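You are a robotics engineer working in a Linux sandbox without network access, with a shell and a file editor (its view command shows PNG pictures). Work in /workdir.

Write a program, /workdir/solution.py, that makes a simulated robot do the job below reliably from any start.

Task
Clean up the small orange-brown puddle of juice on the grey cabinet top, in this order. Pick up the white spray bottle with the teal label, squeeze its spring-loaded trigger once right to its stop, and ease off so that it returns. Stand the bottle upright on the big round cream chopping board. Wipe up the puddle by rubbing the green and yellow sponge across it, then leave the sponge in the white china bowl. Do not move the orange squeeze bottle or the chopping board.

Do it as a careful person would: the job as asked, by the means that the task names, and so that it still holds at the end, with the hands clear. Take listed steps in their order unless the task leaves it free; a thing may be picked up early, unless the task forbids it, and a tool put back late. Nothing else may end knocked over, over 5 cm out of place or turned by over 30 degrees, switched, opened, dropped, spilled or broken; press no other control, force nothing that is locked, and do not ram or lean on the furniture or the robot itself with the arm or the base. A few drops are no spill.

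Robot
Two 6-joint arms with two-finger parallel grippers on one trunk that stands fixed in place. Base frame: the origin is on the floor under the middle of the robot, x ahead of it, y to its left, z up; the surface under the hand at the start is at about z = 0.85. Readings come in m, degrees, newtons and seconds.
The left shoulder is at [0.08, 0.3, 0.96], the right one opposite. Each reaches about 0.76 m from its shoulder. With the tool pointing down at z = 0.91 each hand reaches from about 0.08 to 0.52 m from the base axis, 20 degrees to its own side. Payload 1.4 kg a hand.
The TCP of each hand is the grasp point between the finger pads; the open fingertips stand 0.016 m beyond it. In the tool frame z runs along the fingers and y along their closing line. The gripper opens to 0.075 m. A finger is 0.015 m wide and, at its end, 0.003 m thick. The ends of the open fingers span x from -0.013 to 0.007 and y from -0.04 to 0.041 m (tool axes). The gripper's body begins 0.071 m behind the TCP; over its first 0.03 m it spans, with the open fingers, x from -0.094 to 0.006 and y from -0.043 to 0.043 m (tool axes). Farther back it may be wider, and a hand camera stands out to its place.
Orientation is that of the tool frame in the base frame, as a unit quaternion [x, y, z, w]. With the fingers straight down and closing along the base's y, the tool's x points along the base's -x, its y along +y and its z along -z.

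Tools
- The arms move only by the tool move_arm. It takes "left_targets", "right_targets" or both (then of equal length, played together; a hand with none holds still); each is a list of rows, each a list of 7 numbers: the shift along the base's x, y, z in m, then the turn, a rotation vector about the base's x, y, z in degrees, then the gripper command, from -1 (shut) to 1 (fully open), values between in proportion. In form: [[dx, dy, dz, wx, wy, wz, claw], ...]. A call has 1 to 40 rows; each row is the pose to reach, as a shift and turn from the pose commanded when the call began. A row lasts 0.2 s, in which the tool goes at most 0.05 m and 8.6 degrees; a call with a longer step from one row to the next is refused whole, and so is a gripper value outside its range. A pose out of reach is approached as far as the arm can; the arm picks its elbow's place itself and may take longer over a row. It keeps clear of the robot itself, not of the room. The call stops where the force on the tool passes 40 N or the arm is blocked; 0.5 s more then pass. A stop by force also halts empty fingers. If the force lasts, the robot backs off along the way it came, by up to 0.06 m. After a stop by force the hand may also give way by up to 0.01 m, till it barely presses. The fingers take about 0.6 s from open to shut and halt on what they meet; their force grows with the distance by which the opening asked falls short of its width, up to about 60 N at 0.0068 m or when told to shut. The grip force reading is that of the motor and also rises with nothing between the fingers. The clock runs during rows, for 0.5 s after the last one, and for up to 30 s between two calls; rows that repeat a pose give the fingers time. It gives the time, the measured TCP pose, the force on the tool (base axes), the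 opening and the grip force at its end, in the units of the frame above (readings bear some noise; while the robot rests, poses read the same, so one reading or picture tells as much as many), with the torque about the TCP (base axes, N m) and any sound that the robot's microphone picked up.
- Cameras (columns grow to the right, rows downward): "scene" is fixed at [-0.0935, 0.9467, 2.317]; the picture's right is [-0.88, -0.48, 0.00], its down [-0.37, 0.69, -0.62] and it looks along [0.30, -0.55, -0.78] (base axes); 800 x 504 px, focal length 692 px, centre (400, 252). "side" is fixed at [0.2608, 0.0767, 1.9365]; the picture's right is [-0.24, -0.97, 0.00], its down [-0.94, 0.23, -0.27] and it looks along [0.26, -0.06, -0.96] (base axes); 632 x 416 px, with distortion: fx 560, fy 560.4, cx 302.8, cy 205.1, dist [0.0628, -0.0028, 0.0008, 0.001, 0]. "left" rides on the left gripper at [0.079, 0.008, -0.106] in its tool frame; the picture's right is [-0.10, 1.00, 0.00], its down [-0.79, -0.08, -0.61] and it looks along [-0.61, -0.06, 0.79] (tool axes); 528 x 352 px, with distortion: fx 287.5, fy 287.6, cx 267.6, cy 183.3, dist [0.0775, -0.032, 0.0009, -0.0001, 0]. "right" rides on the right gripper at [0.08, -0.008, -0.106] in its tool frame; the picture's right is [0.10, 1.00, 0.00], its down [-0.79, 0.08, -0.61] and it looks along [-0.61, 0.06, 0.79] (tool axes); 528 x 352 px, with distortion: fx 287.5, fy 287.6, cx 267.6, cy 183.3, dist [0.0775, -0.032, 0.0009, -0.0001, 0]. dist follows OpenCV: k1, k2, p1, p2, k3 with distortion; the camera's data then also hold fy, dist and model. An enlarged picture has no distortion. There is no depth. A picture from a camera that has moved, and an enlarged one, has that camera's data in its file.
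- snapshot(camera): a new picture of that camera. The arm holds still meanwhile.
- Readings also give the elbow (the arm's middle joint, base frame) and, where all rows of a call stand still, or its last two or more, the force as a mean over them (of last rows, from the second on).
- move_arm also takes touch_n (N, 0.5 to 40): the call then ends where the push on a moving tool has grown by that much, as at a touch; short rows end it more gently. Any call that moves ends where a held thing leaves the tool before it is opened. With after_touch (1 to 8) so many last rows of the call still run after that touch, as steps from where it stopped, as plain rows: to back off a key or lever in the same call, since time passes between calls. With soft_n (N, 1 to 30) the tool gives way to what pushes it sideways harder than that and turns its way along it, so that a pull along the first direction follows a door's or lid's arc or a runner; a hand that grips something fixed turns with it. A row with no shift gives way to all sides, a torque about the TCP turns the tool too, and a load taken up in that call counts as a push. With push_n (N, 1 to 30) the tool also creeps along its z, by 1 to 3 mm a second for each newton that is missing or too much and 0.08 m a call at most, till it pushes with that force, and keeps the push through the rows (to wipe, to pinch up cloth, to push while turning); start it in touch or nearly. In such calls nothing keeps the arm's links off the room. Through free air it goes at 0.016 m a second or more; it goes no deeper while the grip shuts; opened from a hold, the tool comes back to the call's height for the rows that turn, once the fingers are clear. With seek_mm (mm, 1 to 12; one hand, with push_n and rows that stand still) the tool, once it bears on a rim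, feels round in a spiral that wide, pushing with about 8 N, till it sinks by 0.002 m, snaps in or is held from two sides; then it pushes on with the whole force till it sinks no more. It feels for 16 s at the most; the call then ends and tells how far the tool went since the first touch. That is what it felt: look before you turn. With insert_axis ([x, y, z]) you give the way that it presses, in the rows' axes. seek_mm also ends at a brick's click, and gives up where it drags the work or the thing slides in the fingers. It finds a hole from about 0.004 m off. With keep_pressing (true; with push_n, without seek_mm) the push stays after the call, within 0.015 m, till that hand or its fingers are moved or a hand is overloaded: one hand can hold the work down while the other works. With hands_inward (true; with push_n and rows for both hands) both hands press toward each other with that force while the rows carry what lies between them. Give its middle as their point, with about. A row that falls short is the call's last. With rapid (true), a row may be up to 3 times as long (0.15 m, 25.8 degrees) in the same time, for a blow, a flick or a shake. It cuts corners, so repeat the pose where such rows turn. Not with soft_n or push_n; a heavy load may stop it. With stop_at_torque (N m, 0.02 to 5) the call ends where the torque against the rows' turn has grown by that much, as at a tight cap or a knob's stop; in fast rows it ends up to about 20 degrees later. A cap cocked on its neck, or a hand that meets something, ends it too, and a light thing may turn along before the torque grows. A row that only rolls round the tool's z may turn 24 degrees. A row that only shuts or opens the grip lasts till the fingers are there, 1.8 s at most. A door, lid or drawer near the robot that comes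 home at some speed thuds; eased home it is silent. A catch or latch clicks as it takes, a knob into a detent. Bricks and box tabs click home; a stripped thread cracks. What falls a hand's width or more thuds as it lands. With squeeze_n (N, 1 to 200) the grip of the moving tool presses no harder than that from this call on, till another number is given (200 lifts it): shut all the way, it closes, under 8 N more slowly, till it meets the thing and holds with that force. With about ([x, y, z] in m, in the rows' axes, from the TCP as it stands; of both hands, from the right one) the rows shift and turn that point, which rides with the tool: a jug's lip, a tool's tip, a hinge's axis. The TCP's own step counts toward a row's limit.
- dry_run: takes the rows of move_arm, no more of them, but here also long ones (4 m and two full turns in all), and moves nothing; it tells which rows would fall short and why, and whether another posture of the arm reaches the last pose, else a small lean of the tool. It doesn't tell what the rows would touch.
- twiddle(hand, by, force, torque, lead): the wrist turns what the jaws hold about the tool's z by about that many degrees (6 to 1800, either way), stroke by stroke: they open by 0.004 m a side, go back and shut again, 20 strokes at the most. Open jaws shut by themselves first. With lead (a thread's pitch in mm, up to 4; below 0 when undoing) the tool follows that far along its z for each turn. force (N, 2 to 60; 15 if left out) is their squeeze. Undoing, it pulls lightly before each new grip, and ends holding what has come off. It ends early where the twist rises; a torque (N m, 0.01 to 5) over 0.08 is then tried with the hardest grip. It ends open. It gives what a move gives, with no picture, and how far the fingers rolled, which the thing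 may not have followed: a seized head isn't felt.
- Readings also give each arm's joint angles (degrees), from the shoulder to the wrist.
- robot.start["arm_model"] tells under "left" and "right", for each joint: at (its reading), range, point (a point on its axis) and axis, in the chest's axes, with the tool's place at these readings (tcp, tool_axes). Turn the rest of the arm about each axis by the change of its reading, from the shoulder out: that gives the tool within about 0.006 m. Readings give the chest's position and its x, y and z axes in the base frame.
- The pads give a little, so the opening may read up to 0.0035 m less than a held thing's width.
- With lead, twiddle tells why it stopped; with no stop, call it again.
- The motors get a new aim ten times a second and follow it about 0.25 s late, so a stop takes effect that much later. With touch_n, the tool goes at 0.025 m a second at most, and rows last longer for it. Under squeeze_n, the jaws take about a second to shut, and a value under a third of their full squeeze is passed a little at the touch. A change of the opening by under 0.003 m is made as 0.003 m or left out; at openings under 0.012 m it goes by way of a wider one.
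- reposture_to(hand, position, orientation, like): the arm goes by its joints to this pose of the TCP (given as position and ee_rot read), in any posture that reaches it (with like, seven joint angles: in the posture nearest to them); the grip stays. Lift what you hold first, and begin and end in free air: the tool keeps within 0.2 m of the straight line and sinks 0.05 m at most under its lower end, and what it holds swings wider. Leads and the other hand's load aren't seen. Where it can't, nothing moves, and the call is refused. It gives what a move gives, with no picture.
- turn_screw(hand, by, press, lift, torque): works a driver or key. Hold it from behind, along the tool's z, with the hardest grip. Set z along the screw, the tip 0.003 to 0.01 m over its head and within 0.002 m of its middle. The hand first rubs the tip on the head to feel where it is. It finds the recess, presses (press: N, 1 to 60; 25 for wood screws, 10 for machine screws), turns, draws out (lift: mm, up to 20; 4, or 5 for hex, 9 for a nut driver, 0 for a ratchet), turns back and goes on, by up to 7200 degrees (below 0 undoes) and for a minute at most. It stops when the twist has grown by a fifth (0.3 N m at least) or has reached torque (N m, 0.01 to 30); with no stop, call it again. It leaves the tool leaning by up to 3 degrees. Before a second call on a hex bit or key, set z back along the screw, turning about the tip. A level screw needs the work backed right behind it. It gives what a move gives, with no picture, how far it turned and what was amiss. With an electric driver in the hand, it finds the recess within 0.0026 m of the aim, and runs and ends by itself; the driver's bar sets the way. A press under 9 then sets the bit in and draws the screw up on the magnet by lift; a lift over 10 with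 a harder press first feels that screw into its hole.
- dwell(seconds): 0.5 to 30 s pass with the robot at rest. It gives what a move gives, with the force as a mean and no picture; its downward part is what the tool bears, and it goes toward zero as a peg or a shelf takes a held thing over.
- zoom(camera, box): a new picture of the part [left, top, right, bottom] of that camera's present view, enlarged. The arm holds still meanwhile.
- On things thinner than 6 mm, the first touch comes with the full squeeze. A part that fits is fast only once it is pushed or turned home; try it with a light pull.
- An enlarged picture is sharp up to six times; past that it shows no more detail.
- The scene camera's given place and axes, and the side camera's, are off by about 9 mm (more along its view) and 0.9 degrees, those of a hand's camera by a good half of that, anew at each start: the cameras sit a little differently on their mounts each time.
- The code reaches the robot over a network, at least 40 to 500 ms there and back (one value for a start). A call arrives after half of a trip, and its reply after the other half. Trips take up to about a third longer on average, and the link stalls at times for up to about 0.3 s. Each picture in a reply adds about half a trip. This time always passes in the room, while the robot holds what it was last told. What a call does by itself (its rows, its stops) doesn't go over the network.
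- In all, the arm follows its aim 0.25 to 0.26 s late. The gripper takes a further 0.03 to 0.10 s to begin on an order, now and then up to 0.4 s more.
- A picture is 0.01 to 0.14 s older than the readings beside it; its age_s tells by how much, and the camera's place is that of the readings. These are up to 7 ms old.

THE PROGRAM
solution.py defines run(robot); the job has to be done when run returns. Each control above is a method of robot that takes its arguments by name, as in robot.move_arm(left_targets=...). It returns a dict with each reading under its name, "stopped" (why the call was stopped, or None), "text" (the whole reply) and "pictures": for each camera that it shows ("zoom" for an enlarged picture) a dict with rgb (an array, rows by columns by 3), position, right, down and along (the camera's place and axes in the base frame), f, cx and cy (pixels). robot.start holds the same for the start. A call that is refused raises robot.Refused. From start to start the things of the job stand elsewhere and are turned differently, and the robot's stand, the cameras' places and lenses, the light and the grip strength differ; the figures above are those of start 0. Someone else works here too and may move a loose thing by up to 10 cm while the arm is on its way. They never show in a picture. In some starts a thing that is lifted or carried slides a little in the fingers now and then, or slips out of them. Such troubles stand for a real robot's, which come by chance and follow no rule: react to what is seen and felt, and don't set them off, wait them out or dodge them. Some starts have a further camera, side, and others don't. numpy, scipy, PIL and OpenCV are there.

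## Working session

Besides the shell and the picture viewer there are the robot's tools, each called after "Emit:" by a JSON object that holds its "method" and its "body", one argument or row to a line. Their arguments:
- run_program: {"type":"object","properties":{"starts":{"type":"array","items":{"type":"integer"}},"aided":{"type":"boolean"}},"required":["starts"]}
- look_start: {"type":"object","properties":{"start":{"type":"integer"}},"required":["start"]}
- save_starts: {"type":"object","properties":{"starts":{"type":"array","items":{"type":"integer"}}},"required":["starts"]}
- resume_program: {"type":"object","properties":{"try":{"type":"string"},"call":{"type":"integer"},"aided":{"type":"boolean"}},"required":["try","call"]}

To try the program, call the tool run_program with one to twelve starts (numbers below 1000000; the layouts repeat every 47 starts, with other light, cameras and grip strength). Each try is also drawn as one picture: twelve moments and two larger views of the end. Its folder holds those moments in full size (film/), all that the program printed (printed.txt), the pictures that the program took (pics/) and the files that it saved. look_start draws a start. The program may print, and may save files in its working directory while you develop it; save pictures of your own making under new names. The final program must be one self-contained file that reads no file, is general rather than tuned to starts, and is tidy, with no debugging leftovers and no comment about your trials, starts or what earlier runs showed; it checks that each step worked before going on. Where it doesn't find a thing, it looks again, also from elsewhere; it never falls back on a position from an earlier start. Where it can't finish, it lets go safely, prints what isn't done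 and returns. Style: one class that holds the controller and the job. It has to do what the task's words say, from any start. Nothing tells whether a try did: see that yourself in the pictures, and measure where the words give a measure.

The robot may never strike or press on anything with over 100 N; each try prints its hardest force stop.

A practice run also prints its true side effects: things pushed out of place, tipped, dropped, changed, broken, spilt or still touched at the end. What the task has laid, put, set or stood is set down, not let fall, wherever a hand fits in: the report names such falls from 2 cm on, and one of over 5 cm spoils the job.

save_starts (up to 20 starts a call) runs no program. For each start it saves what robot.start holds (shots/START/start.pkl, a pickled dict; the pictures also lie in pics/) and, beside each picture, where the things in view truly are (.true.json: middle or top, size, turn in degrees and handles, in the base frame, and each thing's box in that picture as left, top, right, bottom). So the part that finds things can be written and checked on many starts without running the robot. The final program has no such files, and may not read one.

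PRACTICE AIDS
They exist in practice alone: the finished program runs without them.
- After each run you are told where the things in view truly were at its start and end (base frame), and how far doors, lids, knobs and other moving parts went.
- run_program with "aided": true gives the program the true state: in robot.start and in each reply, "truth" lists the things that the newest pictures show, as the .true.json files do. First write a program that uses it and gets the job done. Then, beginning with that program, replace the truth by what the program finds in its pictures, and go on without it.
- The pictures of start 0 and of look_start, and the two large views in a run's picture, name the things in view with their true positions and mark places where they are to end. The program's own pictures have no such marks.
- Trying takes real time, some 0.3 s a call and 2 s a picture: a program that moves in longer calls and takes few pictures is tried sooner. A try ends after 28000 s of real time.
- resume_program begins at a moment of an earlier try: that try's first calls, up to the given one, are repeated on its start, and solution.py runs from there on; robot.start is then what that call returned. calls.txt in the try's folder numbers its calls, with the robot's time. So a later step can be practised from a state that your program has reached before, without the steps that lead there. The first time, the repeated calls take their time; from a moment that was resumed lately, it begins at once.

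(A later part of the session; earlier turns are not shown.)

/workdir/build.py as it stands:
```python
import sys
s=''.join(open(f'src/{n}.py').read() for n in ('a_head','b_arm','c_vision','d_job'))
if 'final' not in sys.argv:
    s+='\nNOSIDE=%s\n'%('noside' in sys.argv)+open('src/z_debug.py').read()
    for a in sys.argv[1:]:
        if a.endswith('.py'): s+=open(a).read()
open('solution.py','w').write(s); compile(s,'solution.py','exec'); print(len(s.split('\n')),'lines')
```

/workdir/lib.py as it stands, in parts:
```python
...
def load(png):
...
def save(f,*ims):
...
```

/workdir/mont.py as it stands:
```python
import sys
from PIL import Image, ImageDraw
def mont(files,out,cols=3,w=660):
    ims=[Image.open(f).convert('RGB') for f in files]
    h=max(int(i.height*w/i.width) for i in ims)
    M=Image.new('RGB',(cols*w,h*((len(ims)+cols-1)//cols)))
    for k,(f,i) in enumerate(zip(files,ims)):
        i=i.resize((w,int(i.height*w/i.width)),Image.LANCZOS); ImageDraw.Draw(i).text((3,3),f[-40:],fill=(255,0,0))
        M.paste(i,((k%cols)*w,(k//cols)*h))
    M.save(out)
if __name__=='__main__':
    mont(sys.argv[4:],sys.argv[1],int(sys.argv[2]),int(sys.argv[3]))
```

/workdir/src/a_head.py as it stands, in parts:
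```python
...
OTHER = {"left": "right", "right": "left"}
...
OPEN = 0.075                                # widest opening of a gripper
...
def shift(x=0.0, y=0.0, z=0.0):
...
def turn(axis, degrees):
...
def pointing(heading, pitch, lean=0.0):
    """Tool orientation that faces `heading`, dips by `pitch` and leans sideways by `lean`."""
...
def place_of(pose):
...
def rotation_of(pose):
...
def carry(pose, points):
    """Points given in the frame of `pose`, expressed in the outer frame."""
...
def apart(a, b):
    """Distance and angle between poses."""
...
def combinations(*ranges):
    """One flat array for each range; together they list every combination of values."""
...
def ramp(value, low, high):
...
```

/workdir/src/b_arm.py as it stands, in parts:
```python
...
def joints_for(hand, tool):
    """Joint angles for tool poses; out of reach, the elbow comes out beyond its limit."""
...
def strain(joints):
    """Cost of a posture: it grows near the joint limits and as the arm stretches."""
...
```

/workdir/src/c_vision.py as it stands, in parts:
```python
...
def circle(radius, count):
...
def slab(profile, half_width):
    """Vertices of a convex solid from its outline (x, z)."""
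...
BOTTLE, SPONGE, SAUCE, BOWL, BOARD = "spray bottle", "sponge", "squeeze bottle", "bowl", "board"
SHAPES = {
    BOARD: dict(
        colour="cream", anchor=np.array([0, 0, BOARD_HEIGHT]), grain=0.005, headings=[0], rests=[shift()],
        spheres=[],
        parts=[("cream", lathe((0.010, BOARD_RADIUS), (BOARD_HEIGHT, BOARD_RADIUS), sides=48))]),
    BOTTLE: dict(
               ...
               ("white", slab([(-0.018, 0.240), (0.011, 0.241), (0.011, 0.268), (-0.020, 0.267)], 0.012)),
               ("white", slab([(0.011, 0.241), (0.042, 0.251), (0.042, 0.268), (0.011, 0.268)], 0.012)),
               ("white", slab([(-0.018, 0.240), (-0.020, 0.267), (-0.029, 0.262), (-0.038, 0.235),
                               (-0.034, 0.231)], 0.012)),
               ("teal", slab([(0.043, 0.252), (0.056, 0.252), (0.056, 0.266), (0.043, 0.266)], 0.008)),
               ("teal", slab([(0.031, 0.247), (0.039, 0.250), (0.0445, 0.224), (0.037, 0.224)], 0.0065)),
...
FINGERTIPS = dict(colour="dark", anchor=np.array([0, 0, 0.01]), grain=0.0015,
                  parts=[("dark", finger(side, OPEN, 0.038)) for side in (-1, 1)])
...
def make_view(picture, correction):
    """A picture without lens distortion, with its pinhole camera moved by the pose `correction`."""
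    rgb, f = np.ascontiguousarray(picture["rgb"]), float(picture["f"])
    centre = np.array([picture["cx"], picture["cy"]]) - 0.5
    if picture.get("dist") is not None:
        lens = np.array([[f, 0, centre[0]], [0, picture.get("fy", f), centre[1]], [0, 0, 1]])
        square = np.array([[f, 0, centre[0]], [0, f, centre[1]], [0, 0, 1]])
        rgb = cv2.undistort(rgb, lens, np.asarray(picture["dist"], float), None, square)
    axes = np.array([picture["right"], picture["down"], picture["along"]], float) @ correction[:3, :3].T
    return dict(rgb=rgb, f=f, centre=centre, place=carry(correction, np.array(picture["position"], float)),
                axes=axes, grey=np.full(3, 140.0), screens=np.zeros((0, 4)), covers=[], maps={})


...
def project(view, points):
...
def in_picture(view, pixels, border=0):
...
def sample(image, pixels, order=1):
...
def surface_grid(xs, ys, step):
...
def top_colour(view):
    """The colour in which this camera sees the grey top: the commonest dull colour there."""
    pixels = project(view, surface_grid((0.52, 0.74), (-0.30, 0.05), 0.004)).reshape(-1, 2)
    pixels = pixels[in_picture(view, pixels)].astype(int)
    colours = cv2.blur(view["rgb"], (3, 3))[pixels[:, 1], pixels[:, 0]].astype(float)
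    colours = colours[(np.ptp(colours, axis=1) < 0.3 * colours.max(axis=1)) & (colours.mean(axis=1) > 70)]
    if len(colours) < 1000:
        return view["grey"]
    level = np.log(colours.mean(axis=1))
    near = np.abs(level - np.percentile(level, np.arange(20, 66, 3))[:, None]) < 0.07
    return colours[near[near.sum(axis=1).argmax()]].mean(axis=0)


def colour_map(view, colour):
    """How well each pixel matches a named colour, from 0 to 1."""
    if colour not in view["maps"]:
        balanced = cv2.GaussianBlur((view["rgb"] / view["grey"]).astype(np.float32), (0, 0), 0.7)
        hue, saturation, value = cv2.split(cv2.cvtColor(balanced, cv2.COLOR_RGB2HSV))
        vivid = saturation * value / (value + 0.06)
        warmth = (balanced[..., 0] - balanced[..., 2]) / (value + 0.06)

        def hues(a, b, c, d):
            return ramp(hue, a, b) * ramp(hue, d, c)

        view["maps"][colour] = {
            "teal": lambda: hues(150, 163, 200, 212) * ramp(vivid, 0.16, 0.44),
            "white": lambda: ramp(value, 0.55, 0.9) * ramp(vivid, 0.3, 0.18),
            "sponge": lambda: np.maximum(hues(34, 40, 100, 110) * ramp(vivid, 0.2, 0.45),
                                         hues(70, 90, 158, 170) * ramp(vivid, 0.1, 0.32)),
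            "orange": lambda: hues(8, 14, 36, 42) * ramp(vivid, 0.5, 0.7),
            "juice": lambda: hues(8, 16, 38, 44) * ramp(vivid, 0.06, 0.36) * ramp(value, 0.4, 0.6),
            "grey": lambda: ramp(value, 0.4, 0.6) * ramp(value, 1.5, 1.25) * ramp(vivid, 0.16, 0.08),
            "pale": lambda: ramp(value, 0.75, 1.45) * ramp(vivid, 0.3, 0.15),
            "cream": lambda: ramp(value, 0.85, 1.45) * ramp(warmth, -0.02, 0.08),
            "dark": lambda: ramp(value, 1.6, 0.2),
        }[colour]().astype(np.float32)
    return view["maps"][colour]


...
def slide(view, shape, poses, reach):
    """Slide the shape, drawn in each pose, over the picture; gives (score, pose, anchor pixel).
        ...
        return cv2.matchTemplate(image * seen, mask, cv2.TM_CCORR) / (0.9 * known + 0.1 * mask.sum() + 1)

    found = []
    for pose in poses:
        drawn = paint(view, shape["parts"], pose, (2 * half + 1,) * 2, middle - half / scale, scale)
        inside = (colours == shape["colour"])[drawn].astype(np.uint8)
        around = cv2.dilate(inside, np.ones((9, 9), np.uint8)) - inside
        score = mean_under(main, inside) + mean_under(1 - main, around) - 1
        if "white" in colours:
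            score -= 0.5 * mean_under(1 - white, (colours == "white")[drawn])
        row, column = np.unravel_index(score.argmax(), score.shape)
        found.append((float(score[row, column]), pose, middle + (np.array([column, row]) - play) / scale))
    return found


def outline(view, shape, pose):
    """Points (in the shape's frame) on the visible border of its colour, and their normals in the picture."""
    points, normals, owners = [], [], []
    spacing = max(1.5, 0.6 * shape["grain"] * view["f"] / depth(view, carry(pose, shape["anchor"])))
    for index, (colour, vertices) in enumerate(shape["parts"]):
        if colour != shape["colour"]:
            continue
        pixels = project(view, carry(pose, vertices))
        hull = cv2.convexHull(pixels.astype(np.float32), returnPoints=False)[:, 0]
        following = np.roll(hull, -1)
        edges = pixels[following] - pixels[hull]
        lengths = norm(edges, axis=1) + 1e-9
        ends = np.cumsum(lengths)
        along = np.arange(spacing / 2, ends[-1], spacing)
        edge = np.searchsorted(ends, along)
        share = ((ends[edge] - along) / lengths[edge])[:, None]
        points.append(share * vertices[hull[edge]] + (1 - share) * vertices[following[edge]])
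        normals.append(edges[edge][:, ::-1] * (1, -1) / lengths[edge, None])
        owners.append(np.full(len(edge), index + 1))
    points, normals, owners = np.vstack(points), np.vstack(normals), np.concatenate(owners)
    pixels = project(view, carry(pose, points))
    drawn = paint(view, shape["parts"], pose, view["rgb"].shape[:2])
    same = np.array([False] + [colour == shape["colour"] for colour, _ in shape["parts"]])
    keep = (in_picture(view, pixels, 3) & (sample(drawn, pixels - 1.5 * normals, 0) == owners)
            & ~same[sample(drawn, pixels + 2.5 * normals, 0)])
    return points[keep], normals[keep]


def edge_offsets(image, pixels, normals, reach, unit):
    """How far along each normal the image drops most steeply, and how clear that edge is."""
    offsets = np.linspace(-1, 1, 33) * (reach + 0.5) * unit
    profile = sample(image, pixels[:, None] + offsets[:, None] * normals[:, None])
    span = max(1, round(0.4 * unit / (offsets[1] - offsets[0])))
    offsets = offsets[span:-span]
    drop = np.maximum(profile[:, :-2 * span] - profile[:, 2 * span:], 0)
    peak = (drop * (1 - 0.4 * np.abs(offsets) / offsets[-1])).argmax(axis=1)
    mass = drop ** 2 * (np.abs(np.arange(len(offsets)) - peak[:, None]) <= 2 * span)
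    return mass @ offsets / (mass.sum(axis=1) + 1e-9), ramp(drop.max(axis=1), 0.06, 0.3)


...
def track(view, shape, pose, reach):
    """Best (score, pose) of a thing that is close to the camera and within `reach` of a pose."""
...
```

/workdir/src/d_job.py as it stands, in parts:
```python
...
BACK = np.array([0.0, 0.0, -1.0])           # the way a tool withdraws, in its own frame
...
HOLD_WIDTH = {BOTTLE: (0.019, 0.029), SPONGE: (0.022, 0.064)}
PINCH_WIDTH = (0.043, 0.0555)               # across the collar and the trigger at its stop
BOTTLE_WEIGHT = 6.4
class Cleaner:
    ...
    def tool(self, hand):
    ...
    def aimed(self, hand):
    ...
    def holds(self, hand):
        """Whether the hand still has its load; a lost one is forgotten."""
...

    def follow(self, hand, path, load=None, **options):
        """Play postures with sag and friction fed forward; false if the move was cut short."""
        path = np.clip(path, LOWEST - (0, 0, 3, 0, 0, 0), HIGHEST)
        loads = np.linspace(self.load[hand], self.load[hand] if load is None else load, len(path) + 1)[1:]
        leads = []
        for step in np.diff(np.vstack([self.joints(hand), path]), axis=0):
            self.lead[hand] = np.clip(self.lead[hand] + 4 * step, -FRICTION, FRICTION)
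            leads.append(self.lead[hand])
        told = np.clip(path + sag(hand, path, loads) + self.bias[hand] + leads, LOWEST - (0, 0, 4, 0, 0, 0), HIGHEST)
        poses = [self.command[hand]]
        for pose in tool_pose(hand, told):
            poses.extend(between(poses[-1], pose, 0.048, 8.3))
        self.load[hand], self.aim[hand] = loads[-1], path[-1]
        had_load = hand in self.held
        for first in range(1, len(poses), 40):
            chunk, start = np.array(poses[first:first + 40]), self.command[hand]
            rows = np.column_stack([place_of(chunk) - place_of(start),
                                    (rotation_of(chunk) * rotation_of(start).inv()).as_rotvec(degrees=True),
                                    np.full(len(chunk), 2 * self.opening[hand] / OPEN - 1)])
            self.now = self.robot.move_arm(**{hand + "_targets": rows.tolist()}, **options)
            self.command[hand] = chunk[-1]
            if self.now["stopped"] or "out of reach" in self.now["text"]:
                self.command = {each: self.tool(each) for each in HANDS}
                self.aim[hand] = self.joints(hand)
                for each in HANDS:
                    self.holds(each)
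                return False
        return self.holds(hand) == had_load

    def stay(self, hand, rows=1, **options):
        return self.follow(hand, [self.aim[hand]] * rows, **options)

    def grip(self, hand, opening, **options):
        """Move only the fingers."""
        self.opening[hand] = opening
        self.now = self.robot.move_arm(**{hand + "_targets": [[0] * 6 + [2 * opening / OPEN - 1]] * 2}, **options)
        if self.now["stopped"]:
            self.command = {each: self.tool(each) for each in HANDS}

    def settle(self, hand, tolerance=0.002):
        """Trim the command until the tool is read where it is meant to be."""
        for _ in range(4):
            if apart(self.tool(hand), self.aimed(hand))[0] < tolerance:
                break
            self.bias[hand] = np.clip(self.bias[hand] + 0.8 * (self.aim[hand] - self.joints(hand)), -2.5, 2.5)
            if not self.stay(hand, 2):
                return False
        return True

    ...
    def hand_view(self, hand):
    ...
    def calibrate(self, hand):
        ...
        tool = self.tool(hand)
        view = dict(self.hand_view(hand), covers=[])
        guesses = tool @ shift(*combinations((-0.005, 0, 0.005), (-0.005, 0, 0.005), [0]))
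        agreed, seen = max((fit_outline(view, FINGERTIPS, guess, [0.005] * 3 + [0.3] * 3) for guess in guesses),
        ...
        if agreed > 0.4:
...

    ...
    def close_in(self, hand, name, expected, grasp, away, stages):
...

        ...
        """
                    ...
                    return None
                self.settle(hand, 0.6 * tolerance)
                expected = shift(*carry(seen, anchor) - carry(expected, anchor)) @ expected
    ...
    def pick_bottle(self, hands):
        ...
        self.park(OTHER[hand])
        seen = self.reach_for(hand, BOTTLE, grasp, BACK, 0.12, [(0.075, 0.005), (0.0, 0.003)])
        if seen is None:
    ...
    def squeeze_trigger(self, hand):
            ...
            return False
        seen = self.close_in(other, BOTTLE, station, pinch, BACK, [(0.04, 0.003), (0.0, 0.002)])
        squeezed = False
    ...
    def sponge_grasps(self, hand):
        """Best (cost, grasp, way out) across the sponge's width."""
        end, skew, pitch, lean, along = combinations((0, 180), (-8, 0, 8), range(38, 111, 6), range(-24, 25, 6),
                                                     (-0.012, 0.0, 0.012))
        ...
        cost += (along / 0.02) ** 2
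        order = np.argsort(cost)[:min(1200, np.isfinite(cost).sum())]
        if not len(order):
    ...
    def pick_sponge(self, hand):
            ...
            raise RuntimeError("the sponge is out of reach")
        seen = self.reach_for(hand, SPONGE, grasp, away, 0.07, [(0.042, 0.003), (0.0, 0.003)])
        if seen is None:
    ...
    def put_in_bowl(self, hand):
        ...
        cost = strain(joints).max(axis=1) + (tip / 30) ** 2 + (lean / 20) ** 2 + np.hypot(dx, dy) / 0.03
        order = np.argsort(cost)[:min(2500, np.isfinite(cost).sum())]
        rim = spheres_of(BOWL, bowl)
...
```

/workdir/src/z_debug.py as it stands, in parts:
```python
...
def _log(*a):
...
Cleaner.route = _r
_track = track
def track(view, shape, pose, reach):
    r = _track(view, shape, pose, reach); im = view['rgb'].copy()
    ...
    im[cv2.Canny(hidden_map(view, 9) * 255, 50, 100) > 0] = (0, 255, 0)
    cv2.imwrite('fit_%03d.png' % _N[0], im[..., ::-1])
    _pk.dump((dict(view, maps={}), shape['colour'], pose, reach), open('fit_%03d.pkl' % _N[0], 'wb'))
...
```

View /workdir/v/a.png

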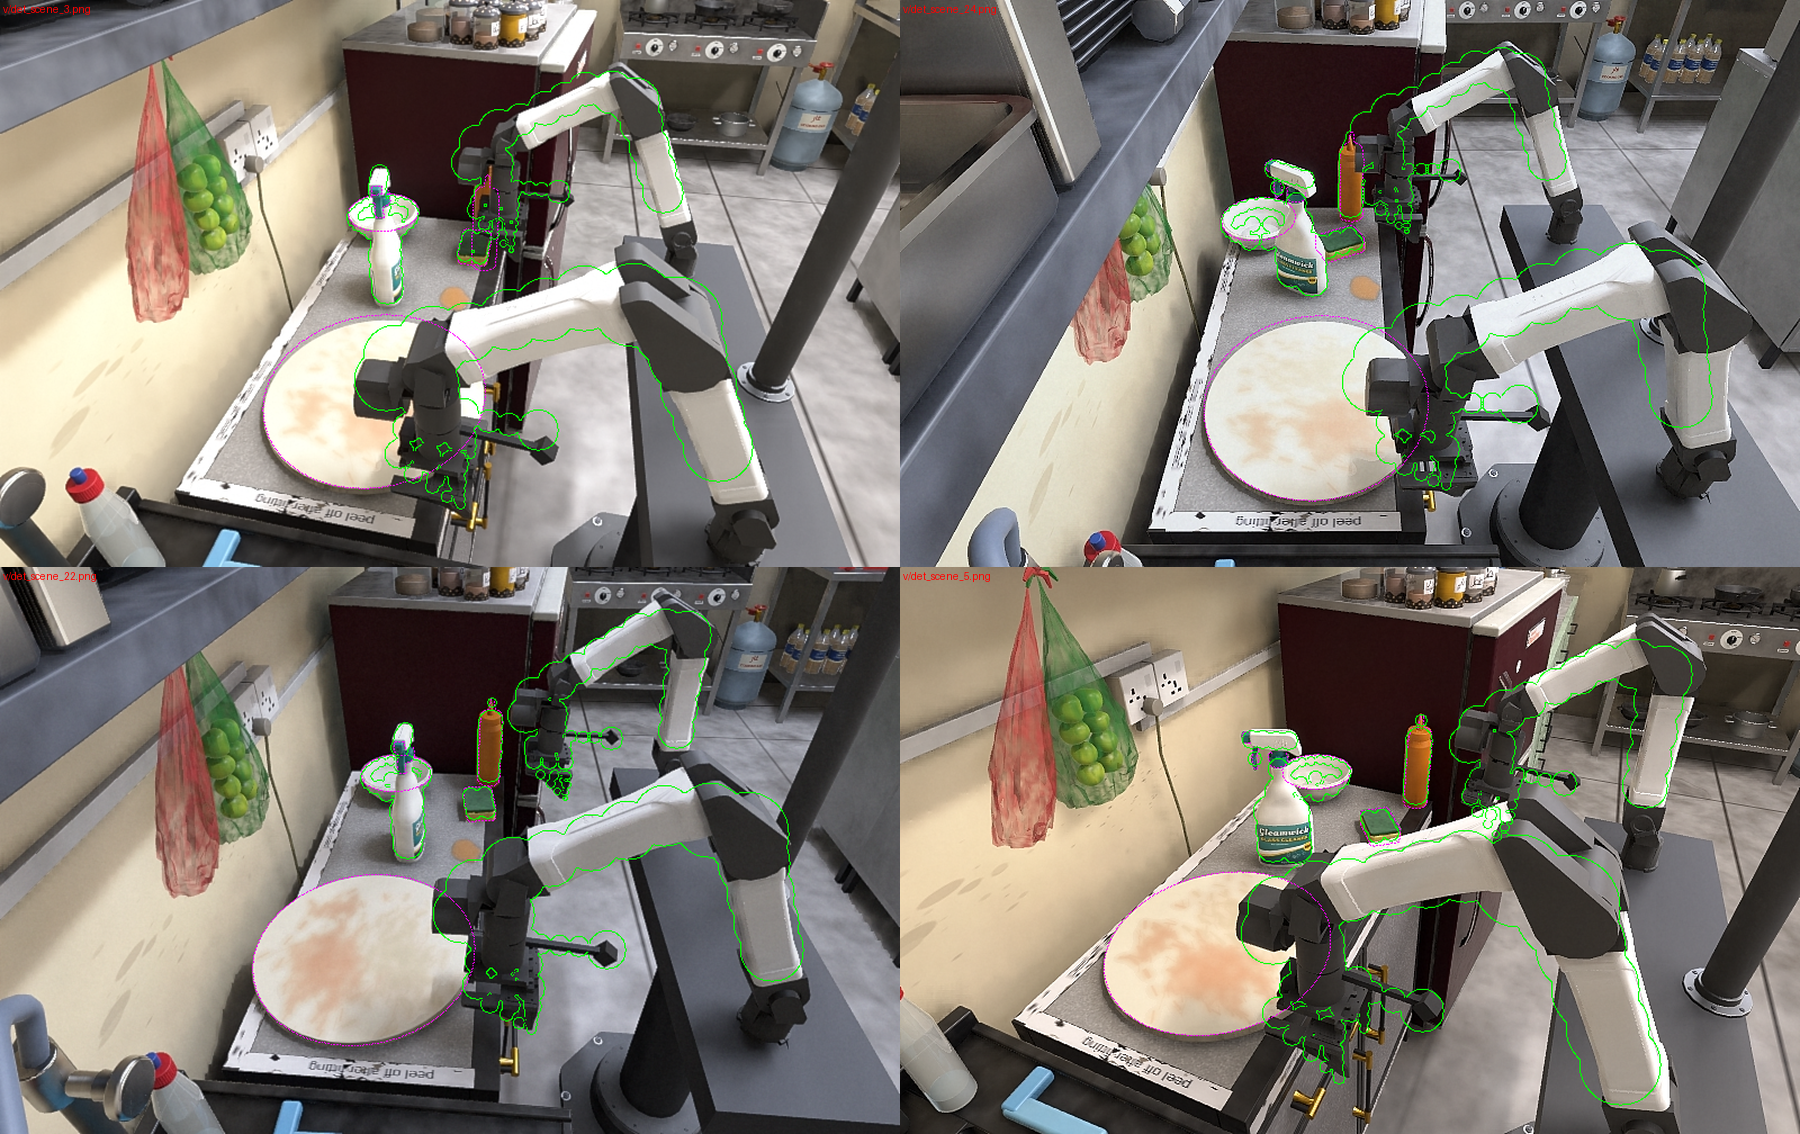

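```bash
cd /workdir; R=runs/010_start1; ls $R/pics | grep png | tr '\n' ' '; head -5 $R/calls.txt | cut -c1-150
```

```text
000_left.png 000_right.png 000_scene.png 000_side.png 004_left.png 007_left.png 012_right.png 015_right.png 017_zoom.png 018_zoom.png 019_zoom.png 021_zoom.png 022_zoom.png 023_zoom.png 024_zoom.png 025_zoom.png 027_zoom.png 029_zoom.png 030_right.png 033_right.png 036_right.png 047_left.png 049_left.png 054_left.png 059_left.png 063_left.png 068_left.png 075_left.png 082_left.png 087_left.png 089_left.png 092_left.png 099_left.png 104_left.png 107_left.png 111_left.png 119_zoom.png 128_zoom.png 130_zoom.png 131_zoom.png 132_zoom.png 135_zoom.png 136_right.png 139_right.png 142_right.png 145_right.png 148_right.png 150_right.png 165_zoom.png 166_zoom.png 167_zoom.png 168_zoom.png 170_zoom.png 171_zoom.png 178_zoom.png 179_zoom.png 1 11.6 s move_arm
2 14.6 s move_arm
3 15.0 s snapshot
4 17.3 s move_arm
5 17.7 s snapshot
```

```bash
cd /workdir && R=runs/010_start1; python mont.py v/a.png 3 560 $R/pics/004_left.png $R/pics/017_zoom.png $R/fit_024.png $R/fit_028.png $R/fit_038.png $R/fit_042.png $R/fit_110.png $R/fit_116.png $R/fit_123.png && cat $R/pics/017_zoom.json | tr -d ' \n'
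```

```text
{"position":[0.5005,0.7314,1.4829],"right":[-0.9984,-0.0569,0.0],"down":[-0.0322,0.5638,-0.8253],"along":[0.047,-0.8239,-0.5648],"f":688.0,"cx":504.4,"cy":177.9,"age_s":0.032}
```

View /workdir/v/a.png

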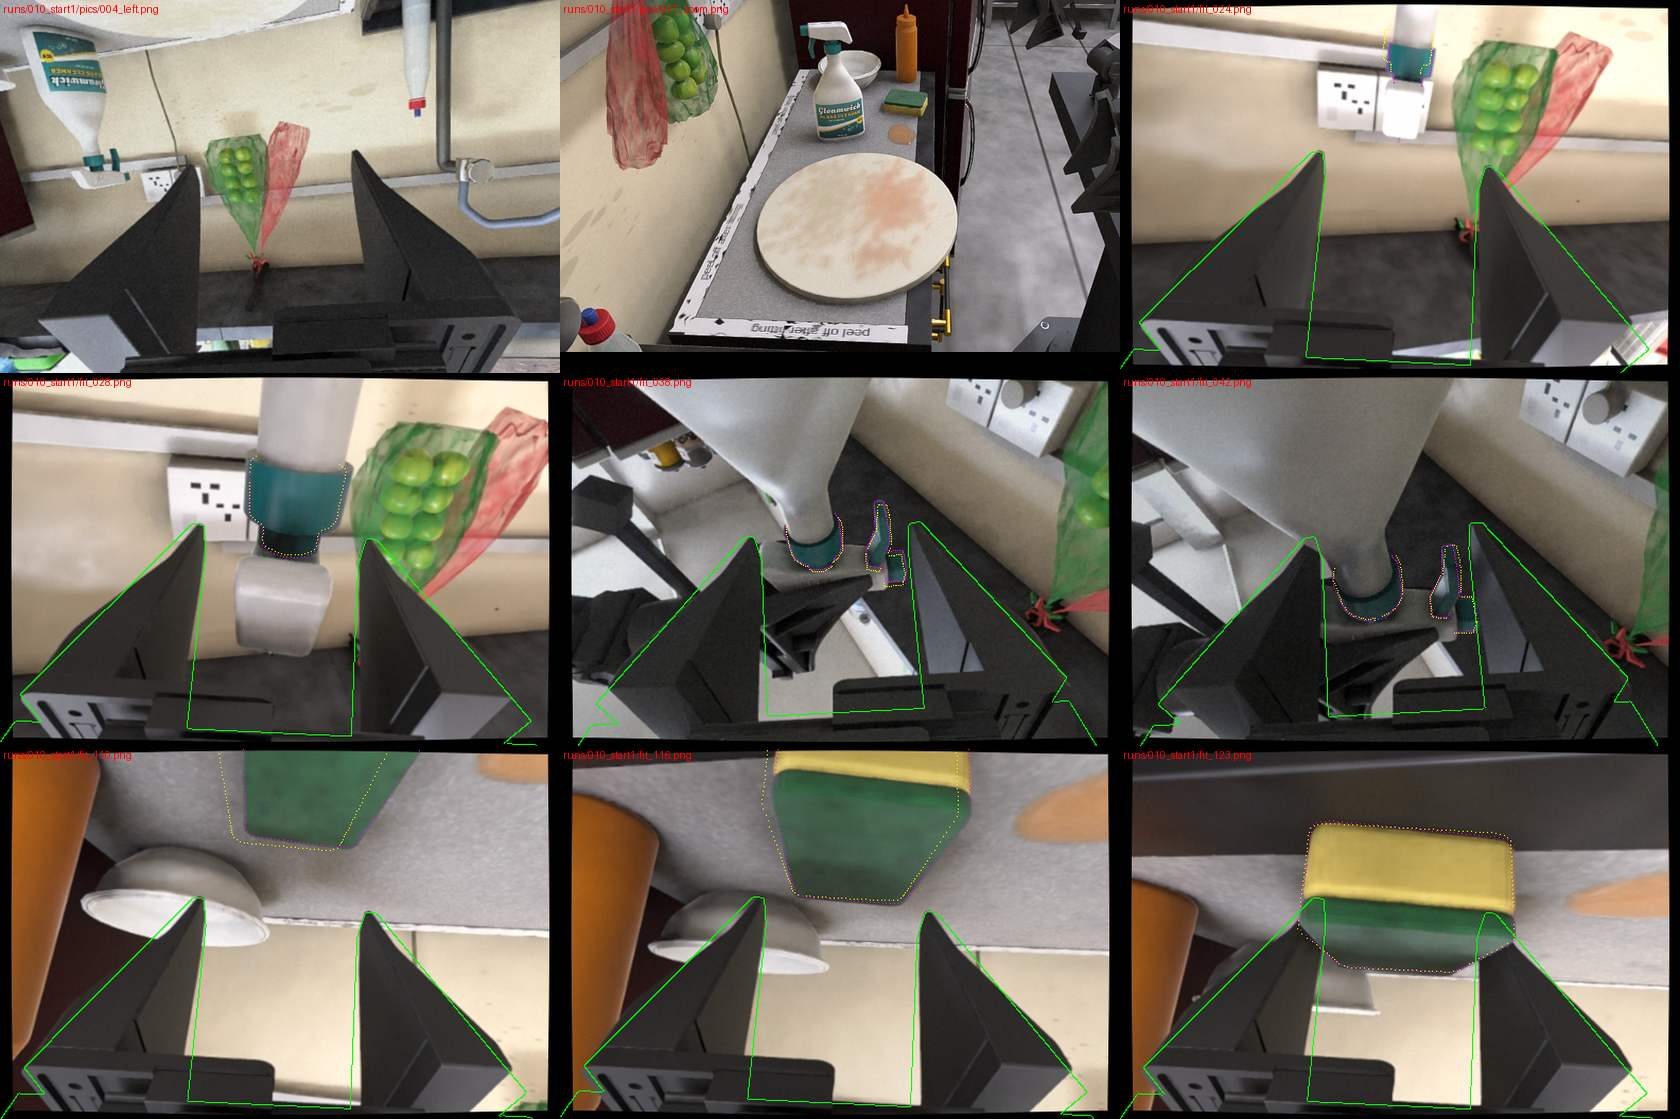

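```bash
cd /workdir && R=runs/010_start1; cat > lg.sh <<'E'
#!/bin/bash
# lg.sh run from to [all]
awk -v a=$2 -v b=$3 '$1>=a && $1<=b' runs/$1*/log.txt | grep -v "travel\|close_in\|< release\|< realign\|< step_clear" | sed 's/ dq \[[^]]*\]//; s/  */ /g; s/spray bottle/B/g; s/squeeze bottle/O/g; s/0\.\([0-9]\)/.\1/g; s/ w .075 .[0-9]//' | cut -c1-200
E
chmod +x lg.sh; ./lg.sh 010 89 150; cat > t4.py <<'E'
from tv import *
from lib import load
R='runs/010_start1'
v=make_view(load(R+'/pics/017_zoom.png'),shift()); print(top_colour(v), v['rgb'][200,350], v['rgb'][330,350])
for n in (24,28,38,42,65,110,116,123):
    v,c,p,r=pickle.load(open(f'{R}/fit_{n:03d}.pkl','rb')); sh=SHAPES[BOTTLE if c=='teal' else SPONGE]
    s,q=track(v,sh,p,r); print(n,s,slide(v,sh,[q],0)[0][0])
E
python t4.py
```

```text
 89 < sight_of left B = <.6106 .0131 .8779 o 26 3 0> TRUE [.612, .014, 1.024] yaw -153.0 tilt 2 trig -.0 
 90 . 155.5 l 2 <.6293 .0245 1.0774 t -63 -14 -5> e [-1 -3 -1] F6 w .0476 48.2 ['heard: click']
 91 . 157.7 l 2 <.6301 .0264 1.0768 t -63 -14 -7> e [ 0 -1 -1] F3 w .0746 .1 ["left hand out of reach, approached as far as the arm can: row 1 (row 1: the arm can't take that pose from this posture; s
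 92 . 16.5 l 9 <.5840 .1162 1.0483 t -63 -14 -6> e [ 1 0 -5] F6 w .0746 .1 
 92 < squeeze_trigger = True 
 92 route gaps .051 .051 .115 .0s
 93 . 164.5 l 15 <.3078 .2768 1.0606 t -3 28 -2> e [ 1 -2 1] F3 w .0746 .1 
 93 > stand_on_board right
 94 . 167.0 r 7 <.6008 .1073 1.1631 t 32 4 1> e [-3 0 6] F22 w .0239 49.9 
 95 . 168.3 r 2 <.6034 .1066 1.1592 t 32 4 1> e [-1 -1 2] F5 w .0239 5.2 
 96 < spot board = (.7848,<.6289 .1249 .8500 o 1 0 0>) TRUE [.62, .137, .858] yaw -179.0 tilt 0 
 97 . 171.2 r 6 <.6040 .1082 1.1403 t 32 2 1> e [ 0 1 12] F12 w .0239 5.1 
 98 . 173.5 r 6 <.6038 .1079 1.1355 t 32 3 1> e [0 0 7] F9 w .0239 49.5 
 99 . 174.6 r 1 <.6037 .1079 1.1351 t 32 3 1> e [-1 0 7] F12 w .0239 5.1 
 99 > release right [ 0 0 -1.] .1
100 . 176.0 r 2 <.6043 .1059 1.1241 t 32 4 1> e [ 0 -2 -4] F6 w .0379 .6 
101 . 177.6 r 2 <.6047 .1050 1.1244 t 32 4 1> e [ 0 -2 -4] F2 w .0749 .1 
102 . 18.4 r 9 <.5186 .0545 1.1311 t 32 4 1> e [-1 0 -4] F7 w .0749 .1 
102 < stand_on_board = (left,right) 
103 < spot B = (.7311,<.6223 .0995 .8660 o 28 0 0>) TRUE [.617, .102, 1.001] yaw -145.0 tilt 0 trig -.0 
103 route gaps .061 .061 .115 .0s
104 . 184.4 r 11 <.2955 -.2246 1.0613 t 18 28 -0> e [ 0 -1 2] F3 w .0749 .0 
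105 < spot board = (.8629,<.6287 .1245 .8500 o 2 0 0>) TRUE [.62, .137, .858] yaw -179.0 tilt 0 
105 < spot B = (.7308,<.6224 .0995 .8660 o 28 0 0>) TRUE [.617, .102, 1.001] yaw -145.0 tilt 0 trig -.0 
105 < bottle_is_on_board = True 
105 > pick_sponge right
106 < spot sponge = (.8546,<.5689 -.2525 .8660 o 169 0 0>) TRUE [.555, -.243, .866] yaw 168 top .882 
107 < spot O = (.8482,<.5755 -.4014 .8500 o -3 0 0>) TRUE [.561, -.388, .955] yaw 11.0 tilt 0 
107 < spot bowl = (.8318,<.7250 -.3711 .8500 o -2 0 0>) TRUE [.71, -.367, .878] yaw -3.0 tilt 0 
107 < sponge_grasps right = (.003265,<.0000 .0000 .0080 t -180 50 0>,[-.643 -0 -.766]) 
107 route gaps .115 .050 .050 .0s
108 . 189.9 r 11 <.5731 -.2535 .9475 t -11 49 0> e [ 4 -1 4] F9 w .0749 .0 
109 < spot sponge = (.8337,<.5686 -.2523 .8660 o -11 0 0>) TRUE [.555, -.243, .866] yaw 168 top .882 
110 < sight_of right sponge = <.5627 -.2415 .8669 o 167 -0 -1> TRUE [.555, -.243, .866] yaw 168 top .882 
111 . 193.2 r 4 <.5613 -.2414 .9145 t -13 50 1> e [-1 1 -2] F8 w .0749 .0 
112 . 194.6 r 2 <.5636 -.2436 .9176 t -13 50 1> e [ 1 -1 1] F2 w .0749 .0 
113 < sight_of right sponge = <.5598 -.2415 .8669 o 167 1 -1> TRUE [.555, -.243, .866] yaw 168 top .882 
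114 . 196.7 r 1 <.5587 -.2438 .9155 t -14 49 1> e [ 0 -1 -1] F9 w .0749 .0 
115 . 198.0 r 2 <.5587 -.2433 .9168 t -13 49 1> e [ 0 -1 0] F4 w .0749 .0 
116 < sight_of right sponge = <.5590 -.2387 .8677 o 167 1 -1> TRUE [.555, -.243, .866] yaw 168 top .882 
117 . 199.9 r 1 <.5581 -.2388 .9180 t -13 49 1> e [0 0 0] F6 w .0749 .1 
118 < sight_of right sponge = <.5586 -.2383 .8674 o 167 1 -1> TRUE [.555, -.243, .866] yaw 168 top .882 
119 . 202.9 r 6 <.5579 -.2378 .8788 t -13 49 1> e [-1 1 3] F3 w .0749 .1 
120 . 204.3 r 2 <.5594 -.2394 .8763 t -14 48 1> e [ 1 -1 1] F4 w .0749 .0 
121 < sight_of right sponge = <.5565 -.2411 .8664 o 166 -0 -1> TRUE [.555, -.243, .866] yaw 168 top .882 
122 . 206.2 r 1 <.5568 -.2407 .8752 t -14 50 1> e [0 1 1] F4 w .0749 .0 
123 < sight_of right sponge = <.5561 -.2418 .8665 o 167 -0 -1> TRUE [.555, -.243, .866] yaw 168 top .882 
123 > realign [-.013 .011 .001]
124 . 211.4 r 2 <.5598 -.2404 .8770 t -14 50 2> e [3 1 3] F1 w .0379 8.9 
124 < take_hold right sponge = True 
125 . 213.4 r 5 <.5585 -.2421 .9081 t -14 50 1> e [ 2 0 -1] F3 w .0353 8.6 
125 < pick_sponge = None 
125 > wipe right arr(382, 3) 4
125 route gaps .033 .031 .031 .3s
126 . 215.6 r 4 <.5683 -.1832 .9095 t -0 50 2> e [5 0 2] F5 w .0353 9.1 
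127 . 217.8 r 6 <.5653 -.1814 .8781 t 0 49 2> e [2 1 6] F6 w .0354 8.5 
128 . 219.2 r 2 <.5646 -.1835 .8746 t -0 50 2> e [ 1 -1 2] F5 w .0355 9.2 
129 . 228.2 r 40 <.5616 -.1531 .8743 t 2 50 4> e [-2 30 2] F8 w .0354 9.2 
130 . 237.1 r 40 <.5645 -.1534 .8744 t 2 49 4> e [ 1 29 2] F7 w .0355 9.6 
131 . 238.3 r 1 <.5642 -.1640 .8739 t 2 49 4> e [ 1 19 1] F5 w .0354 9.4 
132 . 239.7 r 2 <.5676 -.1736 .8792 t 1 49 3> e [4 9 7] F4 w .0354 9.3 
133 . 241.6 r 4 <.5628 -.1814 .9109 t 0 51 2> e [ 0 1 -2] F7 w .0353 8.4 
133 < wipe = True 
133 > check_puddle right
133 route gaps .036 .036 .036 .3s
134 . 243.8 r 5 <.5622 -.2627 .9072 t -0 51 1> e [-1 0 -5] F6 w .0353 8.9 
136 < juice_left = [] 
136 < check_puddle = [] 
136 > put_in_bowl right
137 < spot O = (.03176,<.4877 .2581 .8500 o 1 0 0>) TRUE [.561, -.388, .955] yaw 11.0 tilt 0 
137 < spot bowl = (.7848,<.7123 -.3603 .8500 o 2 0 0>) TRUE [.71, -.367, .878] yaw -3.0 tilt 0 
138 < spot O = (.6228,<.5603 -.3902 .8500 o -1 0 0>) TRUE [.561, -.388, .955] yaw 11.0 tilt 0 
138 route gaps .036 .032 .032 .1s
139 . 251.7 r 18 <.7101 -.3579 .9634 t -29 30 1> e [0 1 0] F5 w .0353 9.0 
140 < spot bowl = (.3984,<.6055 .2607 .8500 o 1 0 0>) TRUE [.71, -.367, .878] yaw -3.0 tilt 0 
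141 < spot bowl = (.3271,<.7113 -.3614 .8500 o -0 0 0>) TRUE [.71, -.367, .878] yaw -3.0 tilt 0 
142 . 256.5 r 10 <.7109 -.3591 .9006 t -30 30 2> e [ 1 -1 2] F4 w .0353 8.5 
142 > release right [-.863 .023 -.505] .065
143 . 258.2 r 2 <.7120 -.3599 .8987 t -30 30 2> e [ 2 -1 0] F2 w .0481 5.7 
144 . 259.8 r 2 <.7110 -.3602 .8982 t -30 30 2> e [ 1 -2 -1] F5 
145 . 262.1 r 6 <.7123 -.3569 .9629 t -29 30 1> e [ 2 2 -1] F3 
145 < put_in_bowl = None 
145 route gaps .032 .032 .115 .1s
146 . 266.7 r 17 <.2953 -.2225 1.0601 t 18 28 -0> e [-1 1 1] F3 
147 < spot bowl = (.6069,<.7117 -.3584 .8500 o -1 0 0>) TRUE [.71, -.365, .878] yaw -5.0 tilt 0 
148 < sponge_is_in_bowl = True 
148 > let_go
148 < let_go = None 
148 END [] mount {left:<.0004 .0054 .0007 o 0 0 -0>,right:<-.0004 .0001 .0070 o -0 0 0>} offset {scene:[-.017 .019 0 ],side:[.002 .015 0 ]} cpu 30
[205.74  185.752 165.989] [87 79 74] [203 186 164]
24 0.7669869405135774 0.6567808985710144
28 0.7134146906741679 0.6186102032661438
38 0.6080398542827434 0.48012465238571167
42 0.37553329244742983 0.17590318620204926
65 0.37265201925467223 0.1555604487657547
110 0.7592768442063105 0.5304584503173828
116 0.8100508274855437 0.6293609142303467
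123 0.794718866998499 0.7030740976333618
```

```bash
cd /workdir && grep "out of reach" runs/010_start1/log.txt | cut -c130-700; sed -i 's/ s\/0\\.\\(\[0-9\]\\)\/.\\1\/g;/ s\/\\b0\\.\\([0-9]\\)\/.\\1\/g;/' lg.sh; python - <<'E'
s=open('src/c_vision.py').read()
s=s.replace("surface_grid((0.52, 0.74), (-0.30, 0.05), 0.004)","surface_grid((0.53, 0.72), (-0.30, -0.03), 0.003)")
s=s.replace("np.arange(20, 66, 3)","np.arange(15, 56, 3)")
s=s.replace('''        if "white" in colours:''','''        if "white" in colours and not view["covers"]:''')
open('src/c_vision.py','w').write(s)
E
cat > t5.py <<'E'
from tv import *
from lib import load
R='runs/010_start1'
v=make_view(load(R+'/pics/017_zoom.png'),shift()); print(top_colour(v), v['rgb'][200,440], v['rgb'][330,350])
ims=[]
for n in (28,42):
    v,c,p,r=pickle.load(open(f'{R}/fit_{n:03d}.pkl','rb')); sh=SHAPES[BOTTLE if c=='teal' else SPONGE]
    s,q=track(v,sh,p,r); print(n,s,slide(v,sh,[q],0)[0][0])
    u=project(v,carry(q,sh['anchor']+(.015,0,.01))).astype(int); k=4; x0,y0=u[0]-95,u[1]-70
    for im in (np.clip(v['rgb']*1.6,0,255).astype(np.uint8),np.dstack([colour_map(v,'teal')*255]*3).astype(np.uint8)):
        im=cv2.resize(im[y0:y0+140,x0:x0+190],None,fx=k,fy=k,interpolation=cv2.INTER_CUBIC)
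        for w in project(v,carry(q,outline(v,sh,q)[0])): cv2.circle(im,tuple(((w-(x0,y0)+.5)*k).astype(int)),1,(255,0,255),-1)
        ims.append(im)
Image.fromarray(np.vstack([np.hstack(ims[:2]),np.hstack(ims[2:])])).save('v/a.png')
E
python t5.py
```

```text
out of reach, approached as far as the arm can: row 1 (row 1: the arm can't take that pose from this posture; short by 0.0 m and 3.0 degrees)"]
[140.158 137.568 139.44 ] [133 133 135] [203 186 164]
28 0.7360364117034495 0.663853645324707
42 0.4743490390528261 0.3735346794128418
```

View /workdir/v/a.png

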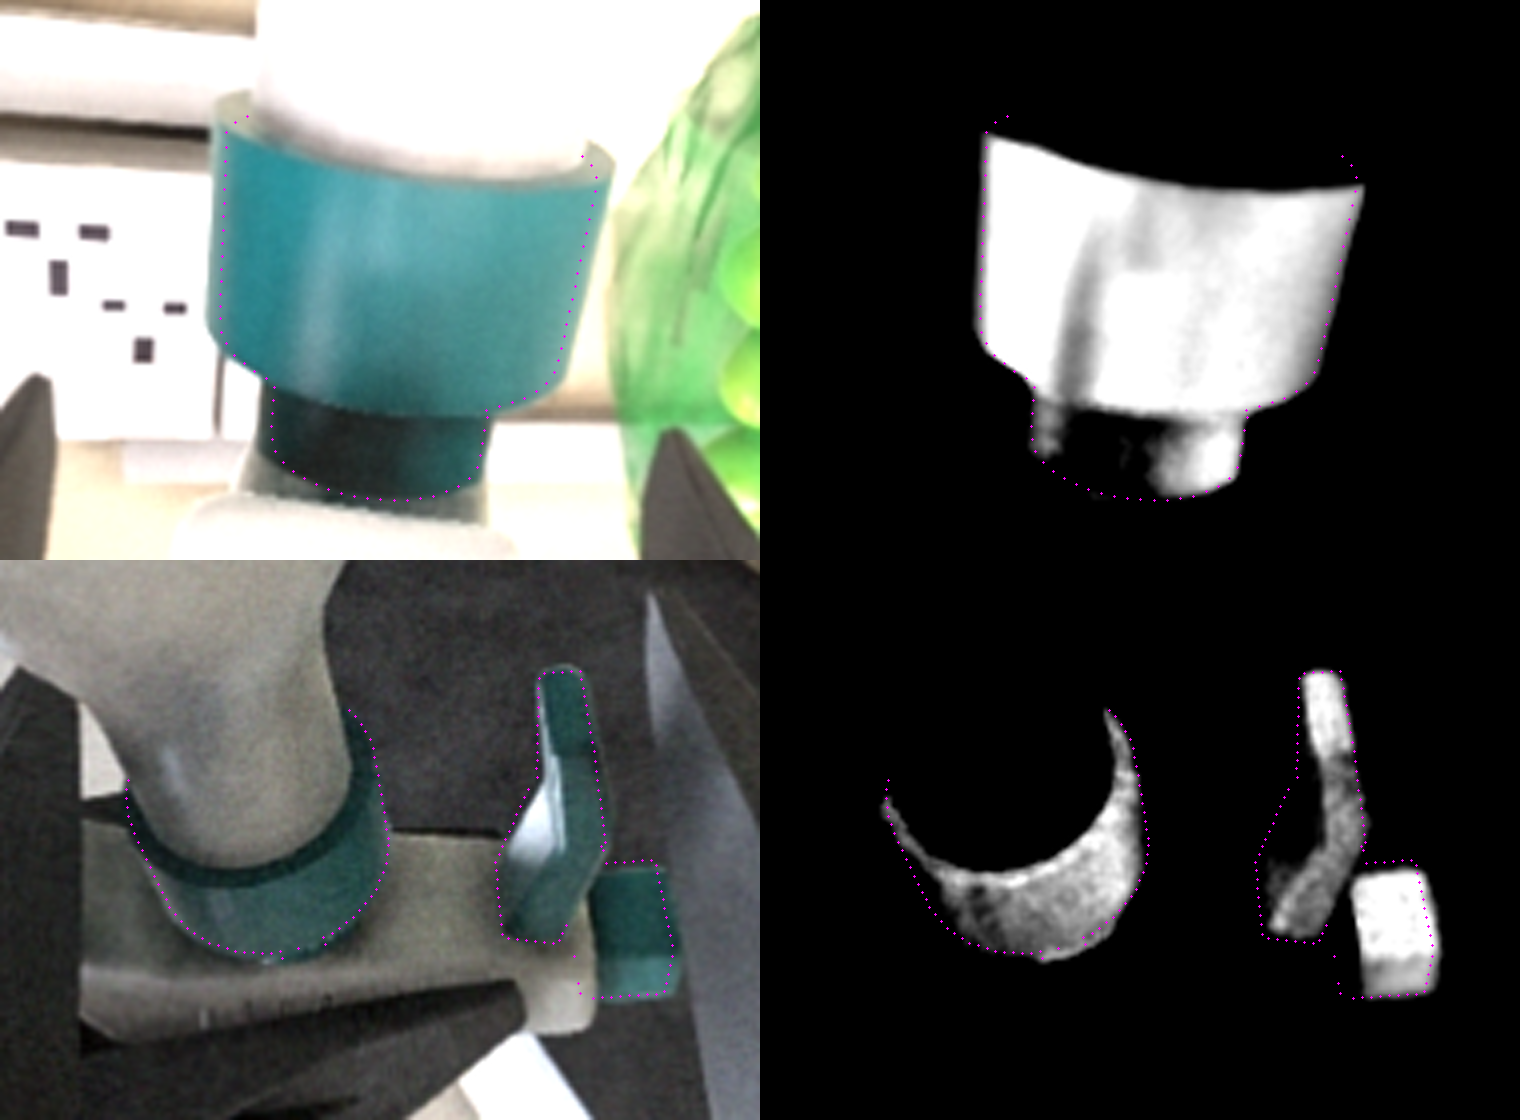

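```bash
cd /workdir && cat > ed.py <<'E'
def edit(f,*pairs):
    s=open(f'src/{f}.py').read()
    for a,b in zip(pairs[::2],pairs[1::2]):
        if isinstance(a,tuple):
            i=s.index(a[0]); j=s.index(a[1],i+1); s=s[:i]+b+s[j:]
        else:
            assert s.count(a)==1,(s.count(a),a); s=s.replace(a,b)
    open(f'src/{f}.py','w').write(s)
E
python - <<'E'
from ed import edit
edit('c_vision',
'ramp(vivid, 0.16, 0.44)','ramp(vivid, 0.1, 0.34)',
'(0.042, 0.251), (0.042, 0.268), (0.011, 0.268)]','(0.044, 0.251), (0.044, 0.268), (0.011, 0.268)]',
'[(0.043, 0.252), (0.056, 0.252), (0.056, 0.266), (0.043, 0.266)]','[(0.045, 0.252), (0.058, 0.252), (0.058, 0.266), (0.045, 0.266)]',
'''    for index, (colour, vertices) in enumerate(shape["parts"]):
        if colour != shape["colour"]:
            continue
''','''    for index, (_, vertices) in enumerate(shape["parts"]):
''',
('    keep = (in_picture(view, pixels, 3)','def edge_offsets'),'''    keep = (in_picture(view, pixels, 3) & (sample(drawn, pixels - 1.5 * normals, 0) == owners)
            & (same[sample(drawn, pixels + 2.5 * normals, 0)] != same[owners]))
    return points[keep], np.where(same[owners, None], normals, -normals)[keep]


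''',
'''        pixels = project(view, carry(pose, vertices))
        hull =''','''        pixels = np.clip(project(view, carry(pose, vertices)), -2000, 2000)
        hull =''',
'''        rgb = cv2.undistort(rgb, lens, np.asarray(picture["dist"], float), None, square)
''','''        maps = cv2.initUndistortRectifyMap(lens, np.asarray(picture["dist"], float), None, square,
                                           rgb.shape[1::-1], cv2.CV_32FC1)
        rgb = cv2.remap(rgb, *maps, cv2.INTER_LINEAR, borderMode=cv2.BORDER_REPLICATE)
''',
'in_picture(view, pixels, 3) &','in_picture(view, pixels, 10) &')
edit('d_job',
('        had_load = hand in self.held','    def stay('),'''        return all(self.send(hand, np.array(poses[first:first + 40]), **options)
                   for first in range(1, len(poses), 40))

''',
'''    def follow(self''','''    def send(self, hand, poses, **options):
        """Command tool poses, one for each row; false if the call was cut short or the load was lost."""
        start, had_load = self.command[hand], hand in self.held
        rows = np.column_stack([place_of(poses) - place_of(start),
                                (rotation_of(poses) * rotation_of(start).inv()).as_rotvec(degrees=True),
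                                np.full(len(poses), 2 * self.opening[hand] / OPEN - 1)])
        self.now = self.robot.move_arm(**{hand + "_targets": rows.tolist()}, **options)
        self.command[hand] = poses[-1]
        cut_short = self.now["stopped"] or "out of reach" in self.now["text"]
        if cut_short:
            self.command[hand], self.aim[hand] = self.tool(hand), self.joints(hand)
        if self.now["stopped"]:
            self.command[OTHER[hand]] = self.tool(OTHER[hand])
        return self.holds(hand) == had_load and not cut_short

    def follow(self''',
('        self.now = self.robot.move_arm(**{hand + "_targets": [[0]','    def settle'),'''        self.send(hand, np.array([self.command[hand]] * 2), **options)

''',
'self.lead[hand] + 4 * step','self.lead[hand] + 2.5 * step',
'''        for _ in range(4):
            if apart(self.tool(hand), self.aimed(hand))''','''        for _ in range(3):
            if apart(self.tool(hand), self.aimed(hand))''',
'self.bias[hand] + 0.8 *','self.bias[hand] + 0.6 *',
'self.settle(hand, 0.6 * tolerance)','self.settle(hand, 0.8 * tolerance)',
'[(0.04, 0.003), (0.0, 0.002)]','[(0.04, 0.004), (0.0, 0.003)]',
'[(0.075, 0.005), (0.0, 0.003)]','[(0.075, 0.007), (0.0, 0.004)]',
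'PINCH_WIDTH = (0.043, 0.0555)','PINCH_WIDTH = (0.036, 0.0555)',
'''        view = dict(self.hand_view(hand), covers=[])
''','''        roots = carry(tool, slab([(0.012, -0.015), (-0.05, -0.015), (0.012, -0.05)], 0.07))
        view = dict(self.hand_view(hand), covers=[roots])
''',
('        end, skew, pitch, lean, along = comb','        order = np.argsort(cost)[:min(1200'),'''        end, skew, pitch, lean, along, steep = combinations(
            (0, 180), (-8, 0, 8), range(38, 111, 6), range(-24, 25, 6), (-0.012, 0.0, 0.012), (0.3, 1.0))
        grasps = turn(Z, end) @ shift(along, 0, 0.008) @ pointing(skew, pitch, lean)
        away = carry(turn(Y, steep * (90 - pitch)), BACK)
        tools = self.things[SPONGE] @ grasps
        joints = joints_for(hand, np.stack([tools @ shift(*(gap * away).T) for gap in (0, 0.035, 0.07)], axis=1))
        cost = strain(joints).max(axis=1) + (skew / 7) ** 2 + (lean / 12) ** 2 + ((pitch - 48) / 35) ** 2
        cost += (along / 0.02) ** 2 + steep / 2
''',
'min(1200, np.isfinite','min(2500, np.isfinite',
'[(0.042, 0.003), (0.0, 0.003)]','[(0.045, 0.003), (0.0, 0.004)]',
)
edit('z_debug','''_track = track
''','''_fo = fit_outline
def fit_outline(view, shape, pose, spread):
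    r = _fo(view, shape, pose, spread)
    if shape is FINGERTIPS: _AG.append(r[0])
    if len(_AG) == 9: _log('fingers agreed %.2f' % max(_AG)); _AG.clear()
    return r
_AG = []
_track = track
''',"    cv2.imwrite('fit_","    _log('track %.2f' % r[0])\n    cv2.imwrite('fit_")
E
python t4.py; python build.py
```

```text
[140.158 137.568 139.44 ] [87 79 74] [203 186 164]
24 0.9041070487188256 0.8864749670028687
28 0.7929598554125372 0.7745989561080933
38 0.7794593014294589 0.7108173370361328
42 0.6859124037298825 0.5500426292419434
65 0.6597003826597856 0.5279315710067749
110 0.7652196884155273 0.5304393768310547
116 0.8147042989730835 0.629408597946167
123 0.794718866998499 0.7030740976333618
1487 lines
```

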